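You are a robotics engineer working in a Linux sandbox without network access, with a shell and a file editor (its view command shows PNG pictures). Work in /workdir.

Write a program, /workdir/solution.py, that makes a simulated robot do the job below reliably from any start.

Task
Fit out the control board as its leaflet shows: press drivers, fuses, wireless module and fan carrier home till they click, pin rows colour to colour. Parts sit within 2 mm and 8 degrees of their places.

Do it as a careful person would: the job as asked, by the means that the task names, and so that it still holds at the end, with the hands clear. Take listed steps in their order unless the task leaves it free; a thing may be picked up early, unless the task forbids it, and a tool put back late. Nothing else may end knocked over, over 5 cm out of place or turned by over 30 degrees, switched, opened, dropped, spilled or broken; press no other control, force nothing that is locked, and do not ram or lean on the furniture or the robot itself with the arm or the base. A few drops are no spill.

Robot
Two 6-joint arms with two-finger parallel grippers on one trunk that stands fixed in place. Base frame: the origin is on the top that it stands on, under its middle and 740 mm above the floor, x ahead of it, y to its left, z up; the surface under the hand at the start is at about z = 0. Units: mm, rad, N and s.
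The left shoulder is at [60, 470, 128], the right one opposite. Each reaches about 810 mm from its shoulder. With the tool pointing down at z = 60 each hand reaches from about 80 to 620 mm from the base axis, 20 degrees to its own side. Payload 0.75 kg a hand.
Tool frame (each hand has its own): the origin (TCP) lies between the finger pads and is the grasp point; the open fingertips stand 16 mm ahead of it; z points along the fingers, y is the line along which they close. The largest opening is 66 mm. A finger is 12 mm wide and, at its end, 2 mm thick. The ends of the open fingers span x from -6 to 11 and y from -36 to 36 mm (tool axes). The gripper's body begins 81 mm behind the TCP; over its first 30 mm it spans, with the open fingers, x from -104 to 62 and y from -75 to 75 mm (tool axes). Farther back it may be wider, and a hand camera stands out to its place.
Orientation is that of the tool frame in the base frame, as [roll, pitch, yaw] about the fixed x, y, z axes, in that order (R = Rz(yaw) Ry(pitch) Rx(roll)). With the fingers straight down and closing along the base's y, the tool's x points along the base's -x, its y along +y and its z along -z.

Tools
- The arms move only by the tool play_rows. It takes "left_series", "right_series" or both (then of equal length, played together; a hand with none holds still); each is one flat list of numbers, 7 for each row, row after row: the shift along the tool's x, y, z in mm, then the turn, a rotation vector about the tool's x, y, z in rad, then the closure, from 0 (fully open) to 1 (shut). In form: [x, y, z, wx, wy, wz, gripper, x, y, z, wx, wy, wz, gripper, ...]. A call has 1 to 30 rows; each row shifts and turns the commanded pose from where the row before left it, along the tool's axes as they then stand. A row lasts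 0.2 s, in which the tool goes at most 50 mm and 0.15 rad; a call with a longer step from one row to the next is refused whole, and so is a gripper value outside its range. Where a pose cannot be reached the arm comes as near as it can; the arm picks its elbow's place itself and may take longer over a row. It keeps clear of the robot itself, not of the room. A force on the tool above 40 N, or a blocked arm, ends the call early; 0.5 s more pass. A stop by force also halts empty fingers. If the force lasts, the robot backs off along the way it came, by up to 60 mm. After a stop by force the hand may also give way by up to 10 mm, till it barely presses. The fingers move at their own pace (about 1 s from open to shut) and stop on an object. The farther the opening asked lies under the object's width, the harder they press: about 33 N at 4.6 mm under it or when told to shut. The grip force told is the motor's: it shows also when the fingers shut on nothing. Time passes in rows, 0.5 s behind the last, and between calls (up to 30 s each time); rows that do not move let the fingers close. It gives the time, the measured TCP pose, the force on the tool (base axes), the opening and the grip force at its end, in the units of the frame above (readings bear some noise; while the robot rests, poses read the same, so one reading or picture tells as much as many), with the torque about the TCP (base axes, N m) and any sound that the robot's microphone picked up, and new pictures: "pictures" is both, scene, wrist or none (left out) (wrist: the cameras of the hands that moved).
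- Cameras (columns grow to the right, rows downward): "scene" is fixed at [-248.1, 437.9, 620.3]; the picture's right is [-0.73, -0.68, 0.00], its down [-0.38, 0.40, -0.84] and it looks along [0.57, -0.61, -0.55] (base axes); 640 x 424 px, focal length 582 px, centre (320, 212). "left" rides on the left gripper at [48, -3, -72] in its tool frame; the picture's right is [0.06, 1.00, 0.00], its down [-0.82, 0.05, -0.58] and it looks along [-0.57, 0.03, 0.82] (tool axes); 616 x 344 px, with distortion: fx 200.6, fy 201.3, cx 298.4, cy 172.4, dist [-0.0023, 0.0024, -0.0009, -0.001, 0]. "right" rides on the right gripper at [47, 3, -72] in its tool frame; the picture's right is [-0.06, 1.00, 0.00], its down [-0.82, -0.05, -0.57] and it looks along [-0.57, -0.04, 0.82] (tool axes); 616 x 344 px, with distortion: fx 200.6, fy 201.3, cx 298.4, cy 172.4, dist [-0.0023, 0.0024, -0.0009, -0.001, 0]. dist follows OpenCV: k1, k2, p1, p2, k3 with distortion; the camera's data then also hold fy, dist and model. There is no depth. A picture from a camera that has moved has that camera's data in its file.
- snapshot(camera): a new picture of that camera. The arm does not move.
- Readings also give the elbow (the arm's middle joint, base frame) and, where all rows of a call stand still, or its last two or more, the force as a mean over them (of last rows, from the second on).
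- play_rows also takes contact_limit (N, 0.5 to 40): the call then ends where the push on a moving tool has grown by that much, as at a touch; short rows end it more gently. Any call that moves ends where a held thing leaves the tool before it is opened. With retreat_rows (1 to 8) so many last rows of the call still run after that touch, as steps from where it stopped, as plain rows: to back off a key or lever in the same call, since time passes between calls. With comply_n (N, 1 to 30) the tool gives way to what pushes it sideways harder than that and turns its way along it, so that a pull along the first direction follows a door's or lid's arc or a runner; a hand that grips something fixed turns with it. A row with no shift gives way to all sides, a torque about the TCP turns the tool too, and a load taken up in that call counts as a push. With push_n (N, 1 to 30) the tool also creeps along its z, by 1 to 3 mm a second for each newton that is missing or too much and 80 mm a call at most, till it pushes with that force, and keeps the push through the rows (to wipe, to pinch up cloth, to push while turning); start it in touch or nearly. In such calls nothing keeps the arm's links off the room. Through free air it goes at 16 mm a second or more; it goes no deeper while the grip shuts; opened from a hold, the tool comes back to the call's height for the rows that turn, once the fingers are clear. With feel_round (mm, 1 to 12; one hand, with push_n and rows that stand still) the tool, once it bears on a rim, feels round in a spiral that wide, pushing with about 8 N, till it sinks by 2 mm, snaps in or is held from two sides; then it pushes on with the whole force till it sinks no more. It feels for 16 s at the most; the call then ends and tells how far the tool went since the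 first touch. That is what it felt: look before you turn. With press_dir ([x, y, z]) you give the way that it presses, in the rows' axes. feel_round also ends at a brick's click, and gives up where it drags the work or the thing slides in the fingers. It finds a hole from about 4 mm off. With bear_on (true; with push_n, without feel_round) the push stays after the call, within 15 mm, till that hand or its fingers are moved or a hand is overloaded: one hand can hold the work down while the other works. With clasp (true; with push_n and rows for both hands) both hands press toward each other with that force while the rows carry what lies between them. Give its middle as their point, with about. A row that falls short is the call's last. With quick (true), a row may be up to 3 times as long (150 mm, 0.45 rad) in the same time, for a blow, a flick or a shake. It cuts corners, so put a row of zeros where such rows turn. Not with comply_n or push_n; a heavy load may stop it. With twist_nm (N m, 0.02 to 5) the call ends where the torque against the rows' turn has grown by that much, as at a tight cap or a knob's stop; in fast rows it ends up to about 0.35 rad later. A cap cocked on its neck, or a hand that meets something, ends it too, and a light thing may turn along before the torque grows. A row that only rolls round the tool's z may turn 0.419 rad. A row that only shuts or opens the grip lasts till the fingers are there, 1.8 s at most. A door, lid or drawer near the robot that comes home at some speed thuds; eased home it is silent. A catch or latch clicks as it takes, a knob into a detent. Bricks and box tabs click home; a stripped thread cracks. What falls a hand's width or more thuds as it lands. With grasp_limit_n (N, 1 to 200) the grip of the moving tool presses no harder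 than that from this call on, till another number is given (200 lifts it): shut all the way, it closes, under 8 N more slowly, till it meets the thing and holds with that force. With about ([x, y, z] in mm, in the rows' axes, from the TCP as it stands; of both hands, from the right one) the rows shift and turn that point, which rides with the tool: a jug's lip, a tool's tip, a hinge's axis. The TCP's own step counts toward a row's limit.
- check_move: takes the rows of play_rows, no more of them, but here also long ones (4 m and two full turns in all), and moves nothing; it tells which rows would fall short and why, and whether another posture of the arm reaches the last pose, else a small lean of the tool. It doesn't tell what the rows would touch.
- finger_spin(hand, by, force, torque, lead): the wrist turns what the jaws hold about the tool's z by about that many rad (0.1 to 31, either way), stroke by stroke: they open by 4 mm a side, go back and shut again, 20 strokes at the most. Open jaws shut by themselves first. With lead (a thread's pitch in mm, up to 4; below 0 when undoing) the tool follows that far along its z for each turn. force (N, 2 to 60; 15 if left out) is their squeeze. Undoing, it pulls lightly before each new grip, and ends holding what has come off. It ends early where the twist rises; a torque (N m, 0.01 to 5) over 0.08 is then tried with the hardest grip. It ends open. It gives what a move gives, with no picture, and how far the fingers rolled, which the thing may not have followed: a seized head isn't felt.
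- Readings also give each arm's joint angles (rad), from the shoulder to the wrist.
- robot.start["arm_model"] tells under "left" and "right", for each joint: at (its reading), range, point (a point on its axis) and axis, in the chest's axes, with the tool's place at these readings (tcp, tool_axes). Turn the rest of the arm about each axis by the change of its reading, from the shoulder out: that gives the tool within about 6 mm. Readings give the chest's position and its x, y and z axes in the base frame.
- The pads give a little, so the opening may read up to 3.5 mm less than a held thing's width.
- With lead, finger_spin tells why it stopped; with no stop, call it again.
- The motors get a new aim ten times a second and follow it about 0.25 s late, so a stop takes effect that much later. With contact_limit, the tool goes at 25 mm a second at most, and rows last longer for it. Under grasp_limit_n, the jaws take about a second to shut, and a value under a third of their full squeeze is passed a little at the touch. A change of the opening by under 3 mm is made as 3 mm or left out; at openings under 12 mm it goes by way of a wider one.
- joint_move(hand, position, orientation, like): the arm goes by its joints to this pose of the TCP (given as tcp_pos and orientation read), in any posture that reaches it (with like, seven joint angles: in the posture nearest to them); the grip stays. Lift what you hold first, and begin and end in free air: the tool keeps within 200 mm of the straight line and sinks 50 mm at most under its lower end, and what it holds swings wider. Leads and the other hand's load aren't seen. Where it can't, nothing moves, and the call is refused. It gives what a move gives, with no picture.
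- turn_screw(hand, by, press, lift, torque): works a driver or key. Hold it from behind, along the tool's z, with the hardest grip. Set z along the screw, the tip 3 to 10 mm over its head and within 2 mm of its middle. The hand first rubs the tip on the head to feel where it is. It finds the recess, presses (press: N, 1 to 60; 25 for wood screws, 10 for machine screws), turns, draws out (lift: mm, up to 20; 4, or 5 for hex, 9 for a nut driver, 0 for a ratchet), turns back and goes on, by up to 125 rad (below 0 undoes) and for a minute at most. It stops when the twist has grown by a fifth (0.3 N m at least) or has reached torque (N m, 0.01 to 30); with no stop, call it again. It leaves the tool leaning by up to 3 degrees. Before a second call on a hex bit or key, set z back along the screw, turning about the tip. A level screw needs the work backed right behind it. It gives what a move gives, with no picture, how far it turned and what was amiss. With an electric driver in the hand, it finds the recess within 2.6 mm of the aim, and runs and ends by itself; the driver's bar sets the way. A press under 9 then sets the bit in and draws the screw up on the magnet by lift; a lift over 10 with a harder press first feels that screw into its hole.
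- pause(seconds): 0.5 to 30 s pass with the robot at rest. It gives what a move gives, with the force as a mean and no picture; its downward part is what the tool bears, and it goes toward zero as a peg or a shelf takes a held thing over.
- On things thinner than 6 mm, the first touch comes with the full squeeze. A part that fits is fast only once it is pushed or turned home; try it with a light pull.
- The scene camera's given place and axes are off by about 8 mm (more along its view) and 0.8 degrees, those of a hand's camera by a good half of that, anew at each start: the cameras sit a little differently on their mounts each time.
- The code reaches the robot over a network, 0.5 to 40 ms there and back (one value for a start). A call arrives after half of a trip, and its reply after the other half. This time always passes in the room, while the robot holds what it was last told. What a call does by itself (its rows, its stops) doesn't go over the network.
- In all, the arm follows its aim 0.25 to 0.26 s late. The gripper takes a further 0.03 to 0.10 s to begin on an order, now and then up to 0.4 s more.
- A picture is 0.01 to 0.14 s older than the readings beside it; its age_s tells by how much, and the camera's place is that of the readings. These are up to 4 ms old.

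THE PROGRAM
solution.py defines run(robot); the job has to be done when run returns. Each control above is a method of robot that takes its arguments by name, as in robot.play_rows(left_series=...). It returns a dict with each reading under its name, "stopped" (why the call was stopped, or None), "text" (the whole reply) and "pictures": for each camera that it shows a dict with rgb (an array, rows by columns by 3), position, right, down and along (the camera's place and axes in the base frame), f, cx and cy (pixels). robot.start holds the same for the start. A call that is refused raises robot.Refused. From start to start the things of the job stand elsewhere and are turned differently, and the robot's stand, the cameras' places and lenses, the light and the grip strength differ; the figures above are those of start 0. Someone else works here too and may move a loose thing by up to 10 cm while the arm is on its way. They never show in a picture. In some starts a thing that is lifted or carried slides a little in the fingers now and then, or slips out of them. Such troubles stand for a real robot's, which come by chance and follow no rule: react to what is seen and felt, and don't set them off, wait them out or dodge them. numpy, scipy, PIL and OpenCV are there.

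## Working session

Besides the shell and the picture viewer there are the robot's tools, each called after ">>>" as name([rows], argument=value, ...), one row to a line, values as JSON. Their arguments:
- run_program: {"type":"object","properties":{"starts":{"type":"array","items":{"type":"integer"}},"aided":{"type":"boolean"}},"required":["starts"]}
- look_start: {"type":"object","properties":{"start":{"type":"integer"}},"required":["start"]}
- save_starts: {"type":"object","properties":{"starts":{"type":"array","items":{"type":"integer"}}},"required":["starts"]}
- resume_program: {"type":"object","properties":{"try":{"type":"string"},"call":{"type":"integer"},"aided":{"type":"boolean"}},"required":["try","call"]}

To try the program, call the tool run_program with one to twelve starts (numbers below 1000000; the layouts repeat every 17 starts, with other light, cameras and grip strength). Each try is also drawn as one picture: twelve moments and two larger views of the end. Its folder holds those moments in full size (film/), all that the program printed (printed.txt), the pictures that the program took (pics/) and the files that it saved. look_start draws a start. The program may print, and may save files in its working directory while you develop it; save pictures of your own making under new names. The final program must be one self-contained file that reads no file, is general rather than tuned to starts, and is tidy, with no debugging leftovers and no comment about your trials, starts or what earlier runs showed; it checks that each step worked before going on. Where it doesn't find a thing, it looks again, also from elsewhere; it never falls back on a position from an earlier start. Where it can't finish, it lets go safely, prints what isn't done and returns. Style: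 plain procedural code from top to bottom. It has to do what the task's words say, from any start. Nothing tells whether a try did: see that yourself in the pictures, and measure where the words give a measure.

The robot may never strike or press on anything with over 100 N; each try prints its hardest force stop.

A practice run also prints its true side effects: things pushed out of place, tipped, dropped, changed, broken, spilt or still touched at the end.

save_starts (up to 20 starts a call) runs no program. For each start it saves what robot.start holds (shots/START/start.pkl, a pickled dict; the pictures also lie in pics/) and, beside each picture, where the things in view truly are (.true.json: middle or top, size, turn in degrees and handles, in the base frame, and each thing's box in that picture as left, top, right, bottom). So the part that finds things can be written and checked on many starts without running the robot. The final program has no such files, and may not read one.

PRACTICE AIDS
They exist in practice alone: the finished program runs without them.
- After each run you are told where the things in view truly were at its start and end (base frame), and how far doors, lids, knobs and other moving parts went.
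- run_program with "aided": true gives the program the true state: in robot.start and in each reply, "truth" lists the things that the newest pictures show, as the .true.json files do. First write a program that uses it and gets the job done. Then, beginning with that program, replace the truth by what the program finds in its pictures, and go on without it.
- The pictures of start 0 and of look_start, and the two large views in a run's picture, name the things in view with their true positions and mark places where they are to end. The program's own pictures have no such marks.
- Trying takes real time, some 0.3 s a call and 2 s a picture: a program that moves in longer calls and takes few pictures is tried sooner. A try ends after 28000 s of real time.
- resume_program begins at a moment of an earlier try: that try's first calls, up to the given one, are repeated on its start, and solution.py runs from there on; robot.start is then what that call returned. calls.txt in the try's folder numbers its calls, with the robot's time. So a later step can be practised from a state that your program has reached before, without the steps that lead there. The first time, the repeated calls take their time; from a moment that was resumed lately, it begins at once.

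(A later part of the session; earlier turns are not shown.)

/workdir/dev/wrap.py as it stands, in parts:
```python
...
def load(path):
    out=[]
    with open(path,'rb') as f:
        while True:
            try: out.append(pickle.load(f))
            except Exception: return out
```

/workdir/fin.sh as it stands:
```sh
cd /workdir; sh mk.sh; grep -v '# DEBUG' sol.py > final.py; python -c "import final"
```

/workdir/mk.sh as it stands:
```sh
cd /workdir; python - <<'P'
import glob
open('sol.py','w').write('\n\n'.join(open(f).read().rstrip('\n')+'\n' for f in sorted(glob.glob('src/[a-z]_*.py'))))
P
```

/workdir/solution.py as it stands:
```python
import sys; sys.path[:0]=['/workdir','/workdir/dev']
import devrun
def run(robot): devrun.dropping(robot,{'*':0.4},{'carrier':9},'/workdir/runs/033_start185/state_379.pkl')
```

```bash
cd /workdir; cat src/b_models.py src/d_fit.py; sh fin.sh; awk 'length>125' final.py | wc -l; awk '{print length}' final.py | sort -n | tail -3; wc final.py
```

```text
# ---------------------------------------------------------------- what the things look like

(TABLE, ORANGE, GREEN, RED, BLACK, WHITE, YELLOW, PINK, BLUE, GOLD, NAVY, STEEL, BRASS, ANY) = range(14)

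# Colour against that of the table, least and most brightness of a face, spread of the hue.
COLOURS = np.array([
    [1.00, 1.00, 1.00, 0.45, 1.20, 0.035], [1.58, 0.78, 0.36, 0.28, 1.40, 0.11],
    [0.38, 0.62, 0.44, 0.40, 2.00, 0.12], [1.45, 0.42, 0.41, 0.22, 1.60, 0.14],
    [0.43, 0.39, 0.38, 0.20, 1.45, 0.09], [1.85, 1.72, 1.58, 0.33, 1.40, 0.05],
    [1.62, 1.25, 0.33, 0.18, 1.40, 0.12], [1.50, 0.95, 1.05, 0.25, 1.40, 0.08],
    [0.27, 0.56, 1.06, 0.30, 1.80, 0.13], [1.25, 0.86, 0.17, 0.30, 1.80, 0.12],
    [0.35, 0.41, 0.66, 0.35, 1.50, 0.10], [1.15, 1.09, 1.05, 0.45, 2.00, 0.05],
    [1.00, 0.84, 0.60, 0.30, 1.90, 0.12]])
PALEST = {YELLOW: 0.4, GOLD: 0.5}       # share of the hue that is left under glare; 0.6 for the others

# The leaflet's order: each part's kind and the place of its underside on the board.
SOCKET_TOP = 20.7
JOBS = {'driver X': ('blue', 17.6, 51, SOCKET_TOP), 'driver Y': ('blue', 17.6, 17, SOCKET_TOP),
        'driver Z': ('blue', 17.6, -17, SOCKET_TOP), 'driver E': ('gold', 17.6, -51, SOCKET_TOP),
        '10 A fuse': ('red', -27.3, 52.05, 20.55), '20 A fuse': ('yellow', -27.3, 16, 20.55),
        'wireless module': ('module', -26.3, -46.1, SOCKET_TOP), 'fan carrier': ('carrier', 17.55, 0, 16.5)}


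def blocks(colour, xs, ys, length, width, z0, z1):
    """A group of equal boxes, one at each x and y."""
    return [[x - length / 2, y - width / 2, z0, x + length / 2, y + width / 2, z1, colour]
            for x in np.atleast_1d(xs) for y in np.atleast_1d(ys)]


def spaced(count, pitch):
    return (np.arange(count) - (count - 1) / 2) * pitch


def both(a):
    return np.array([-a, a])


def header(colour, x, ys, length, width, pins, rows):
    """Sockets with a coloured and a black row of holes."""
    ys = np.atleast_1d(ys)
    return [blocks(colour, x, ys + width / 4, length, width / 2, 11.9, SOCKET_TOP),
            blocks(BLACK, x, ys - width / 4, length, width / 2, 11.9, SOCKET_TOP),
            blocks(BLACK, x + spaced(pins, 2.54), ys + rows / 2, 2.0, 2.0, SOCKET_TOP, SOCKET_TOP + 0.02)]


def board_shape():
    groups = [blocks(ORANGE, -0.8, 0, 111.4, 188.4, 0, 3.7), blocks(GREEN, 0, 0, 100.4, 144.2, 10.3, 11.9),
              blocks(BLACK, 0, 0, 97.4, 141.2, 3.7, 10.3), blocks(WHITE, 42.6, spaced(4, 34), 6.3, 13.3, 11.9, 19.1),
              blocks(BLACK, -24.5, -15, 13.8, 13.8, 11.9, 13.8)]
    groups += header(RED, 17.6, spaced(4, 34), 24.6, 19.4, 8, 12.7) + header(WHITE, -26.3, -46.1, 29.7, 24.5, 10, 17.8)
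    for colour, y in ((RED, 52.05), (YELLOW, 16.0)):
        groups += [blocks(colour, -27.3, y, 10.1, 23.1, 11.9, 20.55),
                   blocks(BLACK, -27.3, y + both(4.6), 1.8, 5.95, 20.55, 20.57)]
    for y in both(1):
        groups += [blocks(ORANGE, 17.6, 83.9 * y, 48.2, 16, 3.7, 16.5), blocks(ORANGE, 0, 104.5 * y, 23.8, 23.8, 0, 3.7),
                   blocks(BLACK, 17.55 + both(14), 84 * y, 5.75, 5.75, 16.5, 16.52)]
    return groups


def tray_shape():
    ys = spaced(4, 45)
    return ([blocks(BLACK, 0.1, 0, 93.6, 171.4, 0, 5)] + [blocks(PINK, 26, y, 34, 30, 5, 14) for y in ys]
            + [blocks(PINK, -26, y, 34, 30, 5, 14) for y in ys[1:]]
            + [blocks(BLACK, 26, np.add.outer(ys, both(6.35)).ravel(), 20.9, 2.6, 14, 14.02),
               blocks(BLACK, -26, ys[1] + both(8.9), 25.9, 2.6, 14, 14.02),
               blocks(BLACK, -26, np.add.outer(ys[2:], both(4.6)).ravel(), 2.4, 6.6, 14, 14.02)])


def driver_shape(sink, plate):
    return [blocks(RED, 0, 6.35, 20.3, 2.5, 0, 2.35), blocks(BLACK, 0, -6.35, 20.3, 2.5, 0, 2.35),
            blocks(plate, 0, 0, 20.3, 15.3, 2.35, 3.95), blocks(BLACK, 0, 0, 9, 9, 3.95, 5.05),
            blocks(sink, 0, 0, 14.9, 11.2, 5.05, 16.9), blocks(sink, 0, spaced(4, 2.25), 14.94, 1.4, 6.9, 16.92),
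            blocks(BRASS, spaced(8, 2.54), both(6.35), 1.1, 1.1, -6, 0)]


def module_shape():
    return [blocks(WHITE, 0, 8.9, 25.4, 2.3, 0, 2.8), blocks(BLACK, 0, -8.9, 25.4, 2.3, 0, 2.8),
            blocks(NAVY, 0, 0, 25.4, 20.2, 2.8, 4.4), blocks(WHITE, 0, 8.9, 25.4, 2.35, 4.4, 4.95),
            blocks(BLACK, 0, -8.9, 25.4, 2.35, 4.4, 4.95), blocks(STEEL, -3.2, 0, 16, 13.6, 4.4, 8.35),
            blocks(STEEL, 9.1, 0, 5.5, 14, 4.4, 4.45), blocks(BRASS, spaced(10, 2.54), both(8.9), 0.7, 0.7, -6, 0)]


def fuse_shape(colour):
    return [blocks(colour, 0, 0, 4.85, 19, 0, 12.15), blocks(STEEL, 0, both(4.6), 1.1, 5.4, -6.3, 0)]


def carrier_shape():
    return [blocks(WHITE, 0, 0, 43.8, 180, 26, 30), blocks(WHITE, 0, both(84.1), 43, 11.8, 0, 26),
            blocks(BLACK, 0, 0, 39.8, 39.8, 30, 39.6), blocks(WHITE, both(14), both(84), 4.6, 4.6, -8, 0),
            blocks(BLACK, 0, 0, 28, 16, 25.98, 26) + blocks(BLACK, 0, both(11), 16, 6, 25.98, 26)]


def extruder_shape():
    return [blocks(ANY, 0, 0, 84, 164, 0, 80), blocks(ANY, 0, 0, 40, 120, 80, 106)]


def nuts_shape():
    """The extruder's cover nuts, by which it is found, over a point of its foot."""
    return [blocks(YELLOW, 0, both(45), 19, 19, 90, 104), blocks(STEEL, 0, 0, 1, 1, 0, 1)]


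def leaflet_shape():
    """A sheet that leans back on its stand, as a flight of steps."""
    return [[[0.5 * z, -210, z, 190, 210, z + 12, ANY] for z in range(0, 264, 12)]]
# ---------------------------------------------------------------- finding a pose by its colours

def softened(clue, soft):
    if soft != clue['soft']:
        maps = np.array([blur(each, soft) for each in clue['maps']])
        maps[:, [0, -1]] = maps[:, :, [0, -1]] = 0
        clue.update(soft=soft, softened=maps)
    return clue['softened']


def rate(clues, model, poses, soft=0, stride=1, share=False):
    """Sum of the clues over the pixels that the model covers at each pose.

    With share, also the number of those pixels that are in view."""
    points, normals = model['points'][::stride], model['normals'][::stride]
    total, count = np.zeros(len(poses)), np.zeros(len(poses))
    for clue, first in itertools.product(clues, range(0, len(poses), 400)):
        maps = softened(clue, soft)
        height, width = maps.shape[1:]
        T = clue['to_camera'] @ poses[first:first + 400]
        eye = -np.einsum('nji,nj->ni', T[:, :3, :3], T[:, :3, 3]).astype(np.float32)
        P = (clue['K'] @ T[:, :3]).astype(np.float32)
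        u, v, z = (P[:, k, :3] @ points.T + P[:, k, 3:] for k in range(3))
        z = 1 / np.maximum(z, 20)
        u, v = np.clip(u * z, 0, width - 1), np.clip(v * z, 0, height - 1)
        area = model['seen'][((eye - model['middle']) @ DIRECTIONS.T).argmax(1), ::stride]
        area = area * np.maximum(eye @ normals.T - (points * normals).sum(1), 0) * z * z * z
        rows = v + (model['colours'][::stride] * height).astype(np.float32)
        value = cv2.remap(maps.reshape(-1, width), u, rows, cv2.INTER_LINEAR)
        scale = stride * clue['K'][0, 0] ** 2
        total[first:first + 400] += (area * value).sum(1) * scale
        if share:
            count[first:first + 400] += (area * cv2.remap(clue['free'], u, v, cv2.INTER_LINEAR)).sum(1) * scale
    return (total, count) if share else total


def varied(T, middle, frame, steps):
    """T shifted and turned about the model's middle by each step, given in frame."""
    poses = np.tile(np.eye(4), (len(steps), 1, 1))
    poses[:, :3, :3] = Rotation.from_rotvec(np.radians(steps[:, 3:]) @ frame.T).as_matrix() @ T[:3, :3]
    poses[:, :3, 3] = apply(T, middle) + steps[:, :3] @ frame.T - poses[:, :3, :3] @ middle
    return poses


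def climb(clues, model, T, spread, softs, frame=np.eye(3), trust=None):
    """Improve a pose by drawing ever closer around the best draws; trust weighs each pose."""
    mean, shape = np.zeros(6), np.eye(6)
    for soft in softs:
        draws = mean + link['random'].standard_normal((120, 6)) @ np.linalg.cholesky(shape).T
        poses = varied(T, model['middle'], frame, draws * spread)
        score = rate(clues, model, poses, soft, 2 if soft > 1 else 1)
        score += 0.01 * np.abs(score.max()) * ((trust(poses) if trust else 0) - 0.3 * (draws ** 2).sum(1))
        best = draws[np.argsort(-score)[:15]]
        shape = 0.3 * shape + 0.7 * ((best - mean).T @ (best - mean)) / len(best) + 1e-4 * np.eye(6)
        mean = best[:10].mean(0)
    return varied(T, model['middle'], frame, mean[None] * spread)[0]


def distinct(poses, scores, count, distance, angle):
    """The best poses that differ from each other."""
    chosen = []
    for T in poses[np.argsort(-scores)[:400]]:
        if len(chosen) < count and all((np.array(apart(T, U)) > [distance, angle]).any() for U in chosen):
            chosen.append(T)
    return chosen


def spread_out(model, rests, xs, ys, yaws):
    """The model resting in each way at each place with each yaw."""
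    turns = np.array([turn('z', yaw) @ R for R in rests for yaw in yaws])
    places = np.array(list(itertools.product(xs, ys, [0.0])))
    poses = np.tile(np.eye(4), (len(turns), len(places), 1, 1))
    poses[..., :3, :3] = turns[:, None]
    poses[..., :3, 3] = places - (turns @ model['middle'])[:, None]
    poses[..., 2, 3] = -(turns[:, 2] @ corners_of(model['boxes']).reshape(-1, 3).T).min(1)[:, None]
    return poses.reshape(-1, 4, 4)


# ---------------------------------------------------------------- refining a pose by its edges

def shrink(image, fine):
    return cv2.resize(image, (image.shape[1] // fine, image.shape[0] // fine), interpolation=cv2.INTER_AREA)


def painted(seen, group, free, fine):
    """The groups of faces in the colours that suit the picture best, before what lies around."""
    def mean(image):
        image = cv2.resize(image, group.shape[::-1], interpolation=cv2.INTER_NEAREST).reshape(-1, 3)
        return np.stack([np.bincount(group.ravel(), image[:, k] * weight) for k in range(3)], 1) / count

    weight = cv2.resize(free, group.shape[::-1], interpolation=cv2.INTER_NEAREST).ravel()
    count = np.bincount(group.ravel(), weight)[:, None] + 1e-3
    outside = shrink((group == 0).astype(np.float32), fine)
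    clear = ((blur(outside, 1.1) > 0.97) * free + np.float32(1e-6))[..., None]
    around = np.dstack([seen * clear, clear])
    around = blur(around, 2.0) + 1e-3 * cv2.blur(cv2.blur(around, (15, 15)), (15, 15))
    around = around[..., :3] / around[..., 3:]
    colours = mean(seen).astype(np.float32)
    for _ in range(4):
        colours[0] = 0
        drawn = blur(shrink(colours[group], fine) + around * outside[..., None], 0.7)
        colours = np.clip(colours + 1.2 * mean(np.clip(seen - drawn, -40, 40)), 0, 255).astype(np.float32)
    return drawn


def edge_terms(view, model, T, soft, free):
    """Rows of the least squares problem for a step of the model at T (camera frame)."""
    win, fine = window(view, model, T, 6), 2
    if min(win[2:] - win[:2]) < 8:
        return np.zeros((1, 6)), np.ones(1)
    face, depth = render(view, model, T, win, fine)
    seen, free = cut(view['rgb'], win).astype(np.float32), cut(free, win).astype(np.float32)
    drawn = painted(seen, model['group'][face], free, fine)
    miss, drawn = (blur(a, soft) - 0.9 * blur(a, 2.5 + 2 * soft) for a in ((seen - drawn) * free[..., None], drawn))
    du, dv = cv2.Sobel(drawn, -1, 1, 0, ksize=1) / 2, cv2.Sobel(drawn, -1, 0, 1, ksize=1) / 2
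    steep = (du * du + dv * dv).sum(2)
    depth = cv2.erode(depth[1::2, 1::2].copy(), np.ones((int(2 * soft + 3) * 2 + 1,) * 2, np.uint8))
    allowed = (8 / (1 + soft)) ** 2 + blur(steep, 1 + soft) * (0.5 + soft) ** 2
    weight = free * (depth < 5e3) / (1 + blur((miss * miss).sum(2), 1 + soft) / allowed)
    use = (weight > 0.02) & (steep > 2 / (1 + soft) ** 2)
    ray, z, root = rays(view, win, 1)[use], depth[use][:, None], np.sqrt(weight[use])[:, None]
    gu, gv = du[use] * view['K'][0, 0] * root / z, dv[use] * view['K'][1, 1] * root / z
    slope = np.stack([gu, gv, -gu * ray[:, :1] - gv * ray[:, 1:2]], -1) @ T[:3, :3]
    J = -np.concatenate([slope, np.cross(apply(inv(T), ray * z)[:, None], slope)], -1)
    return J.reshape(-1, 6), (miss[use] * root).ravel()


def mismatch(view, model, poses):
    """How badly the model, in the colours that suit it best, draws the picture at each pose."""
    poses = inv(camera_of(view)) @ np.array(poses)
    wins = np.array([window(view, model, T, 5) for T in poses])
    win = np.r_[wins[:, :2].min(0), wins[:, 2:].max(0)]
    if min(win[2:] - win[:2]) < 8:
        return np.zeros(len(poses))
    seen, free = cut(view['rgb'], win).astype(np.float32), cut(unhidden(view), win).astype(np.float32)
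    misses = [seen - painted(seen, model['group'][render(view, model, T, win, 2)[0]], free, 2) for T in poses]
    misses = [miss * free[..., None] - 0.9 * blur(miss * free[..., None], 2.5) for miss in misses]
    return np.array([(np.log1p((miss * miss).sum(2) / 300) * free).sum() for miss in misses])


def clear_of(view, names):
    """1 where neither fingers nor these things are seen."""
    mask = unhidden(view)
    for name in names:
        T = inv(camera_of(view)) @ things[name]['pose']
        for corners in corners_of(model_of(name)['boxes'] + np.r_[[-1.2] * 3, [1.2] * 3, 0]):
            fill_hull(mask, view['K'], apply(T, corners))
    return mask


def refine(views, model, T, leeway=(8, 8, 8, 20, 20, 20), frame=np.eye(3), expected=None, masks=None, ground=None):
    """The pose near T whose edges suit the pictures best, within leeway (mm and degrees in frame) of the expected one.

    The last picture tells the place; the other cameras may stand a little beside their readings.
    With a ground, the model is drawn to rest on it."""
    def along(R):
        """Matrix that turns a step of T into a shift and a turn of the model's middle along these axes."""
        return carry_step(pose(T[:3, :3].T @ R, model['middle']))

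    def stiffness(rows, sigma):
        rows = rows / np.r_[sigma[:3], np.radians(sigma[3:])][:, None]
        return rows.T @ rows

    def doubt(view, H):
        """How stiffly this view holds the model, and the matrix that keeps of a step what moves it across the picture.

        The smaller the model looks, the less a picture tells of its distance and slant."""
        ray = apply(T, model['middle']) - camera_of(view)[:3, 3]
        size = model['radius'] * view['K'][0, 0] / np.linalg.norm(ray)
        beside, twist = (0.03, 0.03) if view is views[-1] else (0.9, 0.5)
        rows, across = along(axes(ray, camera_of(view)[:3, 0])), [0, 1, 5]
        steps = np.linalg.inv(rows)[:, across]
        rows[across] = np.linalg.solve(steps.T @ H @ steps + 1e-3 * np.eye(3), steps.T @ H + 1e-3 * rows[across])
        sigma = [beside, beside, beside + 0.7 * np.linalg.norm(ray) / size, 120 / size, 120 / size, twist]
        return stiffness(rows, sigma), steps @ rows[across]

    expected, n = T if expected is None else expected, len(views)
    masks, offsets, keep = masks or [unhidden(view) for view in views], np.zeros((n, 6)), np.zeros((n, 6, 6))
    for soft in (1.5, 0.7, 0.7, 0, 0, 0):
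        A, b = np.zeros((n + 1, 6, n + 1, 6)), np.zeros((n + 1, 6))
        A[n, :, n] = stiffness(along(frame), leeway)
        b[n] = A[n, :, n] @ between(T, expected)
        for i, view in enumerate(views):
            J, miss = edge_terms(view, model, inv(camera_of(view)) @ nudge(T, offsets[i]), soft, masks[i])
            noise = 8 * (1 + soft) ** 2 * (miss @ miss + 50) / max(len(miss), 1)
            held, keep[i] = doubt(view, J.T @ J / noise)
            for j, k in itertools.product((i, n), repeat=2):
                A[j, :, k] += J.T @ J / noise + (held if j == k == i else 0)
            b[[i, n]] += 1.2 * J.T @ miss / noise
            b[i] -= held @ offsets[i]
        if ground is not None:
            points = np.vstack([model['points'], model['hull']])
            heights = apply(T, points)[:, 2] - on_map(ground, apply(T, points))
            slope = np.r_[T[2, :3], np.cross(points[heights < heights.min() + 1].mean(0), T[2, :3])]
            A[n, :, n] += np.outer(slope, slope) / 0.5 ** 2
            b[n] -= slope * np.clip(heights.min(), -3, 3) / 0.5 ** 2
        step = np.linalg.solve(A.reshape(6 * n + 6, -1), b.ravel()).reshape(-1, 6)
        T, offsets = nudge(T, step[n]), offsets + np.einsum('nij,nj->ni', keep, step[:n])
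    return T


# ---------------------------------------------------------------- calibration

def calibrate_mount(hand, views):
    """Shift the camera on its mount till the open fingers' outline lies on that in the pictures."""
    grey = blur(np.mean([view['rgb'].mean(2) for view in views], 0).astype(np.float32), 0.7)
    K, to_camera, half = views[0]['K'], inv(arms[hand]['mount']), views[0]['gap'][hand] / 2
    points, normals = [], []
    for sign in (1, -1):
        edges = [([7.0, 0.15, 16], [-0.1, 0.15, 16], -1), ([-2.3, 0.35, 14], [-17.8, 4.65, -29], -1),
                 ([8.9, 2.3, 14], [14.8, 15.8, -16], 1)]
        for a, b, outward in edges:
            line = (np.linspace(a, b, 16) + [0, half, 0]) * [1, sign, 1]
            along = unit(np.diff(pixels(K, apply(to_camera, line[[0, -1]])), axis=0)[0])
            points.append(line)
            normals.append(np.tile(outward * sign * np.array([along[1], -along[0]]), (16, 1)))
    points, normals, best = np.vstack(points), np.vstack(normals), np.zeros(3)
    for pitch, count, reach, image in ((0.8, 29, 2.0, np.log(grey + 20)), (0.25, 13, 1.2, grey), (0.06, 11, 1.0, grey)):
        shifts = best + np.array(list(itertools.product(spaced(count, pitch), repeat=3))) * [1, 1, 2]
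        uv = pixels(K, apply(to_camera, points - shifts[:, None]))
        outer, inner = (cv2.remap(image, (uv + side * normals).astype(np.float32), None, cv2.INTER_CUBIC,
                                  borderMode=cv2.BORDER_REPLICATE) for side in (reach, -reach))
        best = shifts[(outer - inner).sum(1).argmax()]
    arms[hand]['mount'] = arms[hand]['first mount'] = shift(*best) @ arms[hand]['mount']


def sighting(view, name, T, mask):
    """Points of a fixed thing at T and their pixels, or None where too little of it is seen."""
    model, T = model_of(name), inv(camera_of(view)) @ T
    points = model['points'][model['normals'][:, 2] > 0.5].astype(float)
    uv = pixels(view['K'], apply(T, points))
    shown = cv2.remap(mask, uv[None].astype(np.float32), None, cv2.INTER_NEAREST)[0] > 0
    if shown.mean() < 0.4:
        return None
    pick = np.nonzero(shown)[0][::shown.sum() // 20]
    return dict(name=name, hand=view['hand'], q=view['q'][view['hand']], K=view['K'], points=points[pick], uv=uv[pick])


def calibrate_arms(sightings):
    """Joint offsets, camera turns and places of the fixed things that suit all sightings."""
    names = sorted({seen['name'] for seen in sightings})

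    def adopt(x):
        for i, arm in enumerate(arms.values()):
            arm['offsets'] = x[9 * i:9 * i + 6]
            arm['mount'] = TIP @ pose(rot(x[9 * i + 6:9 * i + 9])) @ inv(TIP) @ arm['first mount']
        for name, (px, py, yaw) in zip(names, x[18:].reshape(-1, 3)):
            things[name]['pose'] = pose(rot([0, 0, yaw]), [px, py, 0])

    def misses(x):
        adopt(x)
        rows = [x[:18] / np.tile([0.02, 0.01, 0.01, 0.05, 0.03, 0.04, 0.006, 0.006, 0.006], 2)]
        for seen in sightings:
            T = inv(tool_at(seen['hand'], seen['q']) @ arms[seen['hand']]['mount']) @ things[seen['name']]['pose']
            miss = (pixels(seen['K'], apply(T, seen['points'])) - seen['uv']).ravel()
            seen['miss'] = np.sqrt(np.mean(miss ** 2))
            rows.append(miss / np.sqrt(1 + seen['miss'] / 0.7))
        return np.concatenate(rows)

    start = [np.r_[arm['offsets'], 0, 0, 0] for arm in arms.values()]
    start += [np.r_[things[name]['pose'][:2, 3], rotvec(things[name]['pose'][:3, :3])[2]] for name in names]
    misses(least_squares(misses, np.concatenate(start), method='lm', xtol=1e-5).x)
2
125
126
127
 1993 12230 95235 final.py
```

```bash
cd /workdir; sh fin.sh && cp final.py solution.py && cp final.py final_037.py; grep -n "truth\|DEBUG\|open(" solution.py
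```

```text
(no output)
```

>>> run_program(starts=[3400,3401,3402,3403,3404,3405])

```text
start 3400: the program ran to its end; ended at 631 s after 288 calls; force stops 0; side effects: none; picture: runs/037_start3400/film.png
truly, at the start (base frame, mm): blue motor driver middle [349.0, 172.0, 7.0], turned 131.0 degrees; blue motor driver middle [338.0, 102.0, 12.0], turned 83.0 degrees; blue motor driver middle [422.0, 72.0, 7.0], turned 20.0 degrees; gold motor driver middle [379.0, -125.0, 7.0], turned 155.0 degrees; red fuse middle [151.0, 50.0, 3.0], turned 58.0 degrees; yellow fuse middle [380.0, 122.0, 3.0], turned -27.0 degrees; wireless module middle [369.0, -2.0, 7.0], turned -88.0 degrees; fan carrier middle [307.0, -359.0, 24.0], turned 28.0 degrees; spare gear middle [281.0, 234.0, 25.0], turned -90.0 degrees; cover nut middle [281.0, 379.0, 97.0], turned -90.0 degrees; board leaflet middle [568.0, -166.0, 133.0], turned -87.0 degrees; extruder cover middle [281.0, 424.0, 85.0], turned -90.0 degrees; stripped gear middle [281.0, 413.0, 68.0], turned -84.0 degrees; extruder leaflet middle [585.0, 424.0, 133.0], turned -90.0 degrees
truly, at the end (base frame, mm): blue motor driver middle [299.0, -159.0, 25.0], turned -90.0 degrees; red fuse middle [254.0, -124.0, 23.0], turned 90.0 degrees; yellow fuse middle [254.0, -160.0, 23.0], turned 90.0 degrees; wireless module middle [256.0, -222.0, 21.0], turned -90.0 degrees; fan carrier middle [299.0, -176.0, 32.0], turned 90.0 degrees; cover nut middle [281.0, 379.0, 97.0], turned -90.0 degrees; extruder cover middle [281.0, 424.0, 85.0], turned -90.0 degrees; spare gear middle [281.0, 234.0, 25.0], turned -90.0 degrees; extruder leaflet middle [585.0, 424.0, 133.0], turned -90.0 degrees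; board leaflet middle [568.0, -166.0, 133.0], turned -87.0 degrees
all parts are home

start 3401: the program ran to its end; ended at 650 s after 301 calls; force stops 0; side effects: none; picture: runs/037_start3401/film.png
truly, at the start (base frame, mm): blue motor driver middle [153.0, 74.0, 7.0], turned -175.0 degrees; blue motor driver middle [376.0, -240.0, 7.0], turned -145.0 degrees; blue motor driver middle [175.0, -58.0, 7.0], turned -100.0 degrees; gold motor driver middle [369.0, -97.0, 7.0], turned 141.0 degrees; red fuse middle [388.0, 113.0, 3.0], turned 90.0 degrees; yellow fuse middle [431.0, 187.0, 3.0], turned 172.0 degrees; wireless module middle [201.0, 27.0, 7.0], turned 84.0 degrees; fan carrier middle [142.0, -232.0, 24.0], turned -48.0 degrees; spare gear middle [281.0, 234.0, 25.0], turned -90.0 degrees; cover nut middle [281.0, 378.0, 97.0], turned -90.0 degrees; extruder cover middle [281.0, 424.0, 85.0], turned -90.0 degrees; stripped gear middle [281.0, 413.0, 68.0], turned -84.0 degrees; cover nut middle [281.0, 468.0, 97.0], turned -90.0 degrees; board leaflet middle [547.0, -139.0, 133.0], turned -99.0 degrees; extruder leaflet middle [585.0, 424.0, 133.0], turned -90.0 degrees
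truly, at the end (base frame, mm): blue motor driver middle [299.0, -159.0, 25.0], turned -90.0 degrees; blue motor driver middle [299.0, -193.0, 25.0], turned -90.0 degrees; blue motor driver middle [299.0, -125.0, 26.0], turned -90.0 degrees; gold motor driver middle [299.0, -228.0, 25.0], turned -90.0 degrees; red fuse middle [254.0, -124.0, 23.0], turned 90.0 degrees; yellow fuse middle [254.0, -160.0, 23.0], turned 90.0 degrees; wireless module middle [255.0, -222.0, 21.0], turned -90.0 degrees; fan carrier middle [299.0, -176.0, 32.0], turned 90.0 degrees; cover nut middle [281.0, 378.0, 97.0], turned -90.0 degrees; extruder cover middle [281.0, 424.0, 85.0], turned -90.0 degrees; stripped gear middle [281.0, 413.0, 68.0], turned -84.0 degrees; cover nut middle [281.0, 468.0, 97.0], turned -90.0 degrees; spare gear middle [281.0, 234.0, 25.0], turned -90.0 degrees; extruder leaflet middle [585.0, 424.0, 133.0], turned -90.0 degrees; board leaflet middle [547.0, -139.0, 133.0], turned -99.0 degrees
all parts are home

start 3402: the program ran to its end; ended at 945 s after 390 calls; force stops 0; side effects: none; picture: runs/037_start3402/film.png
truly, at the start (base frame, mm): blue motor driver middle [190.0, 152.0, 7.0], turned 27.0 degrees; blue motor driver middle [252.0, -21.0, 7.0], turned 129.0 degrees; blue motor driver middle [438.0, 158.0, 7.0], turned -90.0 degrees; gold motor driver middle [438.0, -160.0, 7.0], turned 92.0 degrees; red fuse middle [464.0, -89.0, 3.0], turned -102.0 degrees; yellow fuse middle [200.0, -76.0, 3.0], turned -41.0 degrees; wireless module middle [430.0, 102.0, 7.0], turned 123.0 degrees; fan carrier middle [386.0, -299.0, 24.0], turned -124.0 degrees; spare gear middle [331.0, 284.0, 25.0], turned -90.0 degrees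; cover nut middle [331.0, 428.0, 97.0], turned -90.0 degrees; extruder cover middle [331.0, 474.0, 85.0], turned -90.0 degrees; stripped gear middle [331.0, 463.0, 68.0], turned -84.0 degrees; board leaflet middle [615.0, -104.0, 133.0], turned -94.0 degrees; extruder leaflet middle [635.0, 474.0, 133.0], turned -90.0 degrees
truly, at the end (base frame, mm): red fuse middle [304.0, -74.0, 23.0], turned 90.0 degrees; yellow fuse middle [304.0, -110.0, 23.0], turned 90.0 degrees; wireless module middle [305.0, -172.0, 21.0], turned -90.0 degrees; fan carrier middle [349.0, -126.0, 32.0], turned -90.0 degrees; spare gear middle [331.0, 284.0, 25.0], turned -90.0 degrees
wireless module: it sits badly in the fingers
wireless module: the grip missed
wireless module: it slipped from the right hand
all parts are home

start 3403: the program ran to its end; ended at 829 s after 322 calls; force stops 0; side effects: none; picture: runs/037_start3403/film.png
truly, at the start (base frame, mm): blue motor driver middle [413.0, 15.0, 7.0], turned 66.0 degrees; blue motor driver middle [152.0, 54.0, 7.0], turned -49.0 degrees; blue motor driver middle [411.0, 101.0, 7.0], turned 135.0 degrees; gold motor driver middle [137.0, -88.0, 7.0], turned 76.0 degrees; red fuse middle [206.0, 170.0, 3.0], turned 74.0 degrees; yellow fuse middle [311.0, -69.0, 9.0], turned 42.0 degrees; wireless module middle [336.0, 10.0, 11.0], turned 126.0 degrees; fan carrier middle [387.0, -164.0, 24.0], turned -73.0 degrees; cover nut middle [281.0, 378.0, 97.0], turned -90.0 degrees; spare gear middle [281.0, 234.0, 25.0], turned -90.0 degrees; board leaflet middle [570.0, -143.0, 133.0], turned -88.0 degrees; extruder cover middle [281.0, 424.0, 85.0], turned -90.0 degrees; stripped gear middle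 [281.0, 413.0, 68.0], turned -84.0 degrees; cover nut middle [281.0, 468.0, 97.0], turned -90.0 degrees; extruder leaflet middle [585.0, 424.0, 133.0], turned -90.0 degrees
truly, at the end (base frame, mm): blue motor driver middle [299.0, -159.0, 26.0], turned -90.0 degrees; blue motor driver middle [299.0, -125.0, 25.0], turned -90.0 degrees; blue motor driver middle [299.0, -193.0, 26.0], turned -90.0 degrees; red fuse middle [254.0, -124.0, 23.0], turned 90.0 degrees; yellow fuse middle [254.0, -160.0, 23.0], turned -90.0 degrees; wireless module middle [255.0, -223.0, 21.0], turned -90.0 degrees; fan carrier middle [299.0, -176.0, 32.0], turned 90.0 degrees; cover nut middle [281.0, 378.0, 97.0], turned -90.0 degrees; extruder cover middle [281.0, 424.0, 85.0], turned -90.0 degrees; spare gear middle [281.0, 234.0, 25.0], turned -90.0 degrees; extruder leaflet middle [585.0, 424.0, 133.0], turned -90.0 degrees; board leaflet middle [570.0, -143.0, 133.0], turned -88.0 degrees
wireless module: the grip missed
wireless module: the wireless module is not where it was
fan carrier: it slipped from the right hand
all parts are home

start 3404: the program ran to its end; ended at 803 s after 358 calls; force stops 0; side effects: none; picture: runs/037_start3404/film.png
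truly, at the start (base frame, mm): blue motor driver middle [211.0, -82.0, 7.0], turned -87.0 degrees; blue motor driver middle [301.0, -241.0, 10.0], turned -63.0 degrees; gold motor driver middle [420.0, -204.0, 7.0], turned 97.0 degrees; red fuse middle [391.0, -65.0, 4.0], turned 91.0 degrees; yellow fuse middle [383.0, -8.0, 3.0], turned -173.0 degrees; wireless module middle [431.0, 216.0, 7.0], turned -149.0 degrees; fan carrier middle [158.0, -245.0, 24.0], turned 113.0 degrees; spare gear middle [331.0, 284.0, 25.0], turned -90.0 degrees; board leaflet middle [601.0, -43.0, 133.0], turned -93.0 degrees; cover nut middle [331.0, 428.0, 97.0], turned -90.0 degrees; stripped gear middle [331.0, 463.0, 68.0], turned -84.0 degrees; extruder cover middle [331.0, 474.0, 85.0], turned -90.0 degrees; cover nut middle [331.0, 518.0, 97.0], turned -90.0 degrees
truly, at the end (base frame, mm): red fuse middle [304.0, -74.0, 23.0], turned 90.0 degrees; yellow fuse middle [304.0, -110.0, 23.0], turned -90.0 degrees; wireless module middle [305.0, -173.0, 21.0], turned -90.0 degrees; fan carrier middle [348.0, -126.0, 33.0], turned -90.0 degrees; cover nut middle [331.0, 428.0, 97.0], turned -90.0 degrees; extruder cover middle [331.0, 474.0, 85.0], turned -90.0 degrees; stripped gear middle [331.0, 463.0, 68.0], turned -84.0 degrees; cover nut middle [331.0, 518.0, 97.0], turned -90.0 degrees
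all parts are home

start 3405: the program ran to its end; ended at 717 s after 322 calls; force stops 0; side effects: none; picture: runs/037_start3405/film.png
truly, at the start (base frame, mm): blue motor driver middle [350.0, -179.0, 7.0], turned -157.0 degrees; blue motor driver middle [173.0, 37.0, 7.0], turned -45.0 degrees; blue motor driver middle [234.0, -213.0, 11.0], turned 134.0 degrees; gold motor driver middle [350.0, -24.0, 7.0], turned 121.0 degrees; red fuse middle [397.0, -123.0, 3.0], turned -89.0 degrees; yellow fuse middle [154.0, -166.0, 3.0], turned 91.0 degrees; wireless module middle [392.0, 210.0, 7.0], turned -77.0 degrees; fan carrier middle [291.0, -353.0, 24.0], turned 30.0 degrees; spare gear middle [281.0, 284.0, 25.0], turned -90.0 degrees; board leaflet middle [546.0, -166.0, 133.0], turned -83.0 degrees
truly, at the end (base frame, mm): blue motor driver middle [299.0, -75.0, 25.0], turned -90.0 degrees; blue motor driver middle [299.0, -109.0, 25.0], turned -90.0 degrees; red fuse middle [254.0, -74.0, 23.0], turned 90.0 degrees; yellow fuse middle [254.0, -110.0, 23.0], turned 90.0 degrees; wireless module middle [256.0, -172.0, 21.0], turned -90.0 degrees; fan carrier middle [299.0, -126.0, 32.0], turned 90.0 degrees; spare gear middle [281.0, 284.0, 25.0], turned -90.0 degrees; board leaflet middle [546.0, -166.0, 133.0], turned -83.0 degrees
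all parts are home
```

```bash
cd /workdir; ls runs/037_start3402 runs/037_start3402/film; ls runs/037_start3402/pics | wc -l; ls runs/037_start3402/pics | tail -5; head -c 1500 runs/037_start3402/calls.txt; for s in 3400 3401 3402 3403 3404 3405; do echo $s $(grep -c snap runs/037_start$s/calls.txt); done; cat dev/check.py
```

```text
runs/037_start3402:
calls.txt
film
film.png
pics
printed.txt
solution.py

runs/037_start3402/film:
00_0s.png
01_28s.png
02_78s.png
03_133s.png
04_169s.png
05_217s.png
06_307s.png
07_385s.png
08_477s.png
09_595s.png
10_838s.png
11_945s.png
314
428_right.png
429_right.json
429_right.png
437_right.json
437_right.png
1 8.6 s play_rows
2 10.4 s play_rows
3 13.3 s play_rows
4 16.5 s play_rows
5 18.8 s play_rows
6 20.6 s play_rows
7 22.3 s play_rows
8 27.7 s play_rows
9 30.0 s play_rows
10 32.6 s play_rows
11 34.7 s play_rows
12 36.7 s play_rows
13 43.3 s play_rows
14 45.0 s play_rows
15 57.0 s play_rows
16 60.2 s play_rows
17 65.7 s play_rows
18 70.0 s play_rows
19 72.4 s play_rows
20 74.7 s play_rows
21 77.9 s play_rows
22 81.0 s play_rows
23 85.4 s play_rows
24 119.3 s play_rows
25 125.9 s play_rows
26 127.4 s play_rows
27 129.7 s play_rows
28 132.9 s play_rows
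29 133.7 s play_rows
30 134.4 s play_rows
31 135.1 s play_rows
32 135.9 s play_rows
33 136.8 s play_rows
34 138.5 s play_rows
35 142.4 s play_rows
36 145.7 s play_rows
37 147.3 s play_rows
38 148.8 s play_rows
39 149.5 s play_rows
40 150.2 s play_rows
41 151.0 s play_rows
42 151.7 s play_rows
43 152.8 s play_rows
44 153.8 s play_rows
45 155.3 s play_rows
46 155.3 s snapshot
47 159.9 s play_rows
48 166.4 s play_rows
49 167.4 s play_rows
50 169.2 s play_rows
51 170.8 s play_rows
52 171.5 s play_rows
53 172.3 s play_rows
54 173.0 s play_rows
55 173.7 s play_rows
56 174.4 s play_rows
57 175.2 s play_rows
58 175.9 s play_rows
59 181.0 s play_rows
60 181.9 s play_rows
61 183.4 s play_rows
62 188.9 s play_rows
63 192.1 s play_rows
64 195.4 s play_rows
65 196.4 s play_rows
66 198.5 s play_rows
67 201.1 s play_rows
68 205.1 s play_rows
69 205.8 s play_rows
70 206.7 s play_rows
71 207.7 s play_rows
72 208.4 s play_rows
73 209.3 s play_rows
73400 7
3401 7
3402 10
3403 7
3404 7
3405 7
from common import *
import glob,re
for d in sorted(glob.glob(f'/workdir/runs/{sys.argv[1]}_start*'),key=lambda p:int(p.split('start')[-1])):
    L=load(d+'/log.pkl'); seat={}
    for e in L:
        for x in e['r'].get('truth') or []:
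            if 'centre' in x and 'driver' in x['name'] and 24<x['centre'][2]<29 and x['centre'][1]<-20 and x.get('tilt',0)<30 and e['tag'] in('wireless module','fan carrier'):
                seat[round(x['centre'][1]/6)]=(x['name'][0],int(x['centre'][1]),int(x['centre'][2]),int(x['yaw']),x.get('tilt'))
    txt=open(d+('/dev.txt' if os.path.exists(d+'/dev.txt') else '/printed.txt')).read().split('\n')
    ev=[l for l in txt if l and not l.startswith((' ','==','cpu'))]
    cnt=lambda w:sum(w in l for l in txt)
    print(d.split('/')[-1],len(L),sorted(set(seat.values()),key=lambda s:-s[1]),'over',cnt(' over '),'p25',cnt('push 25'),'setdown',cnt('set down'),'thud',cnt('thud'),ev,[l.split()[-1] for l in txt if 'nuts' in l])
```

View /workdir/runs/037_start3402/film.png

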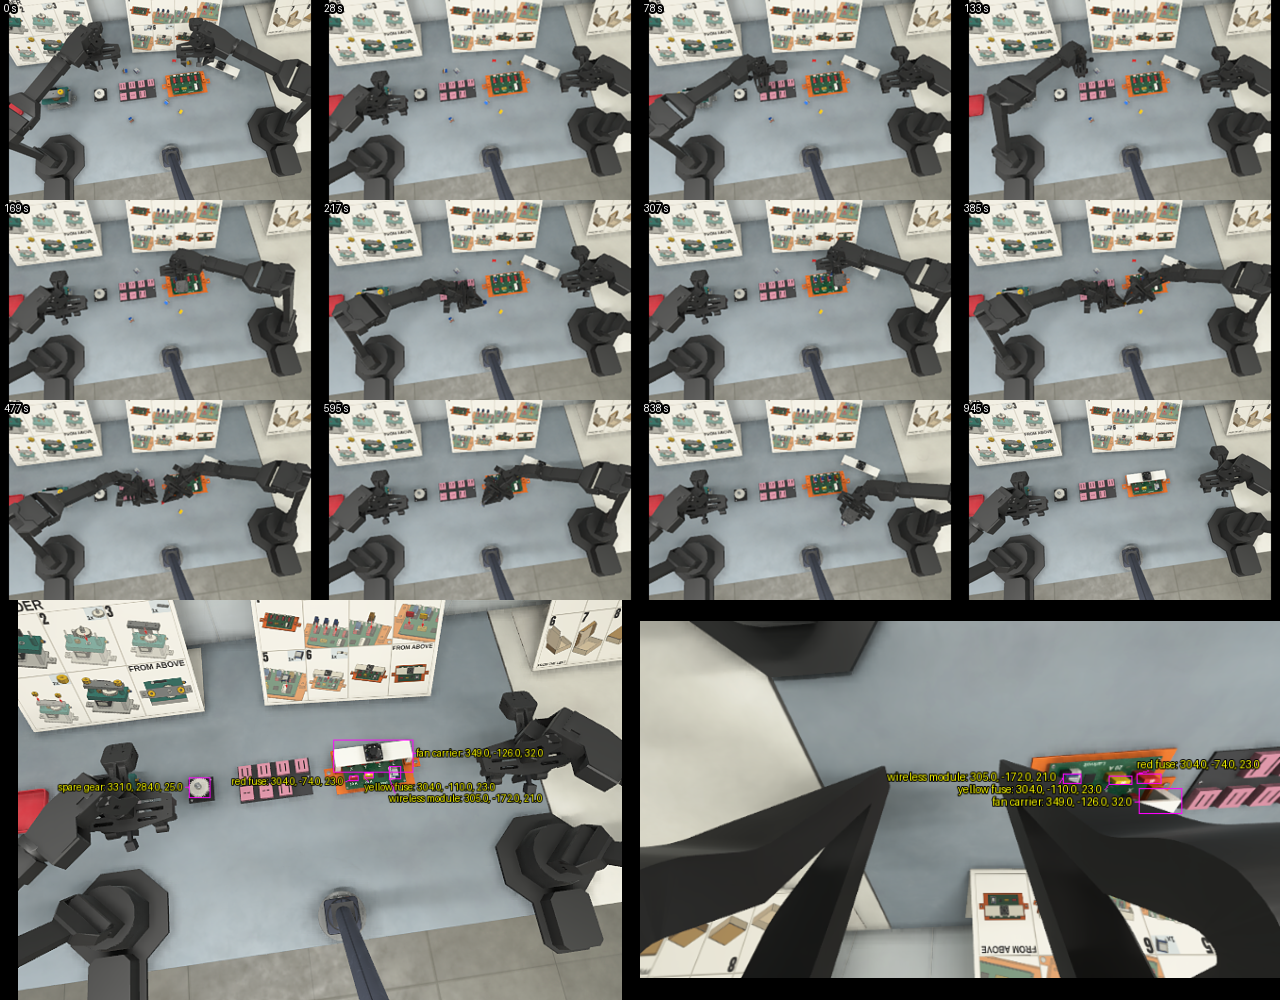

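```bash
cd /workdir; cat runs/037_start3402/pics/429_right.json | head -c 900; ls runs/037_start3402/pics | grep png | tail -22 | tr '\n' ' '
```

```text
{"position": [350.9, -170.8, 152.9], "right": [-0.9999, -0.0105, 0.0095], "down": [-0.0031, 0.819, 0.5738], "along": [-0.0138, 0.5737, -0.819], "f": 200.6, "cx": 298.4, "cy": 172.4, "fy": 201.3, "dist": [-0.0023, 0.0024, -0.0009, -0.001, 0], "model": "radial", "age_s": 0.014}383_left.png 384_left.png 385_left.png 387_right.png 388_right.png 389_right.png 390_right.png 392_right.png 393_right.png 395_right.png 396_right.png 404_left.png 405_right.png 407_right.png 408_right.png 416_right.png 422_right.png 423_right.png 424_right.png 428_right.png 429_right.png 437_right.png 
```

```bash
cd /workdir/dev; cat > seen.py <<'E'
# crops of each driver just after its release, from the program's own pictures: seen.py RUN start:x:y ...
import sys,glob,json,numpy as np,cv2
rows=[]
for spec in sys.argv[2:]:
    s,x,y=spec.split(':'); d=f'/workdir/runs/{sys.argv[1]}_start{s}/pics'; P=[]
    for f in sorted(glob.glob(d+'/*_right.json')):
        c=json.load(open(f)); a,dn,r,p=(np.array(c[k]) for k in('along','down','right','position'))
        z=0.82*a-0.57*dn; xx=-0.57*a-0.82*dn
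        P.append((f,c,p-47*xx+72*z,z))
    row=[]
    for dy in (51,17,-17,-51):
        goal=np.array([float(x),float(y)+dy,27.])
        def off(e):
            v=goal-e[2]; along=v@e[3]; return np.linalg.norm(v-along*e[3]),along
        c=[e for e in P if off(e)[0]<11 and 30<off(e)[1]<62 and e[3][2]<-0.8]
        if not c: row.append(np.zeros((190,280,3),np.uint8)); continue
        f,cam,_,_=c[-1]; im=cv2.imread(f.replace('.json','.png')); v=goal-cam['position']
        u=int(cam['cx']+cam['f']*(v@cam['right'])/(v@cam['along'])); w=int(cam['cy']+cam['f']*(v@cam['down'])/(v@cam['along']))
        im=cv2.getRectSubPix(im,(70,48),(u,w)); im=cv2.resize(im,(280,190),interpolation=cv2.INTER_CUBIC)
        im=np.ascontiguousarray(im[::-1,::-1]) if cam['down'][2]>0 else im
        side=np.array(cam['position'])-goal
        cv2.putText(im,'%s #%s from %s'%(s,f.split('/')[-1][:3],('+x' if side[0]>0 else '-x') if abs(side[0])>abs(side[1]) else ('+y' if side[1]>0 else '-y')),(2,14),0,0.5,(0,255,255),1); row.append(im)
    rows.append(np.hstack(row))
cv2.imwrite('/workdir/v/seen.png',np.vstack(rows))
E
python seen.py 037 3400:299:-176 3401:299:-176 3402:349:-126 3403:299:-176 3404:348:-126 3405:299:-126
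```

```text
(no output)
```

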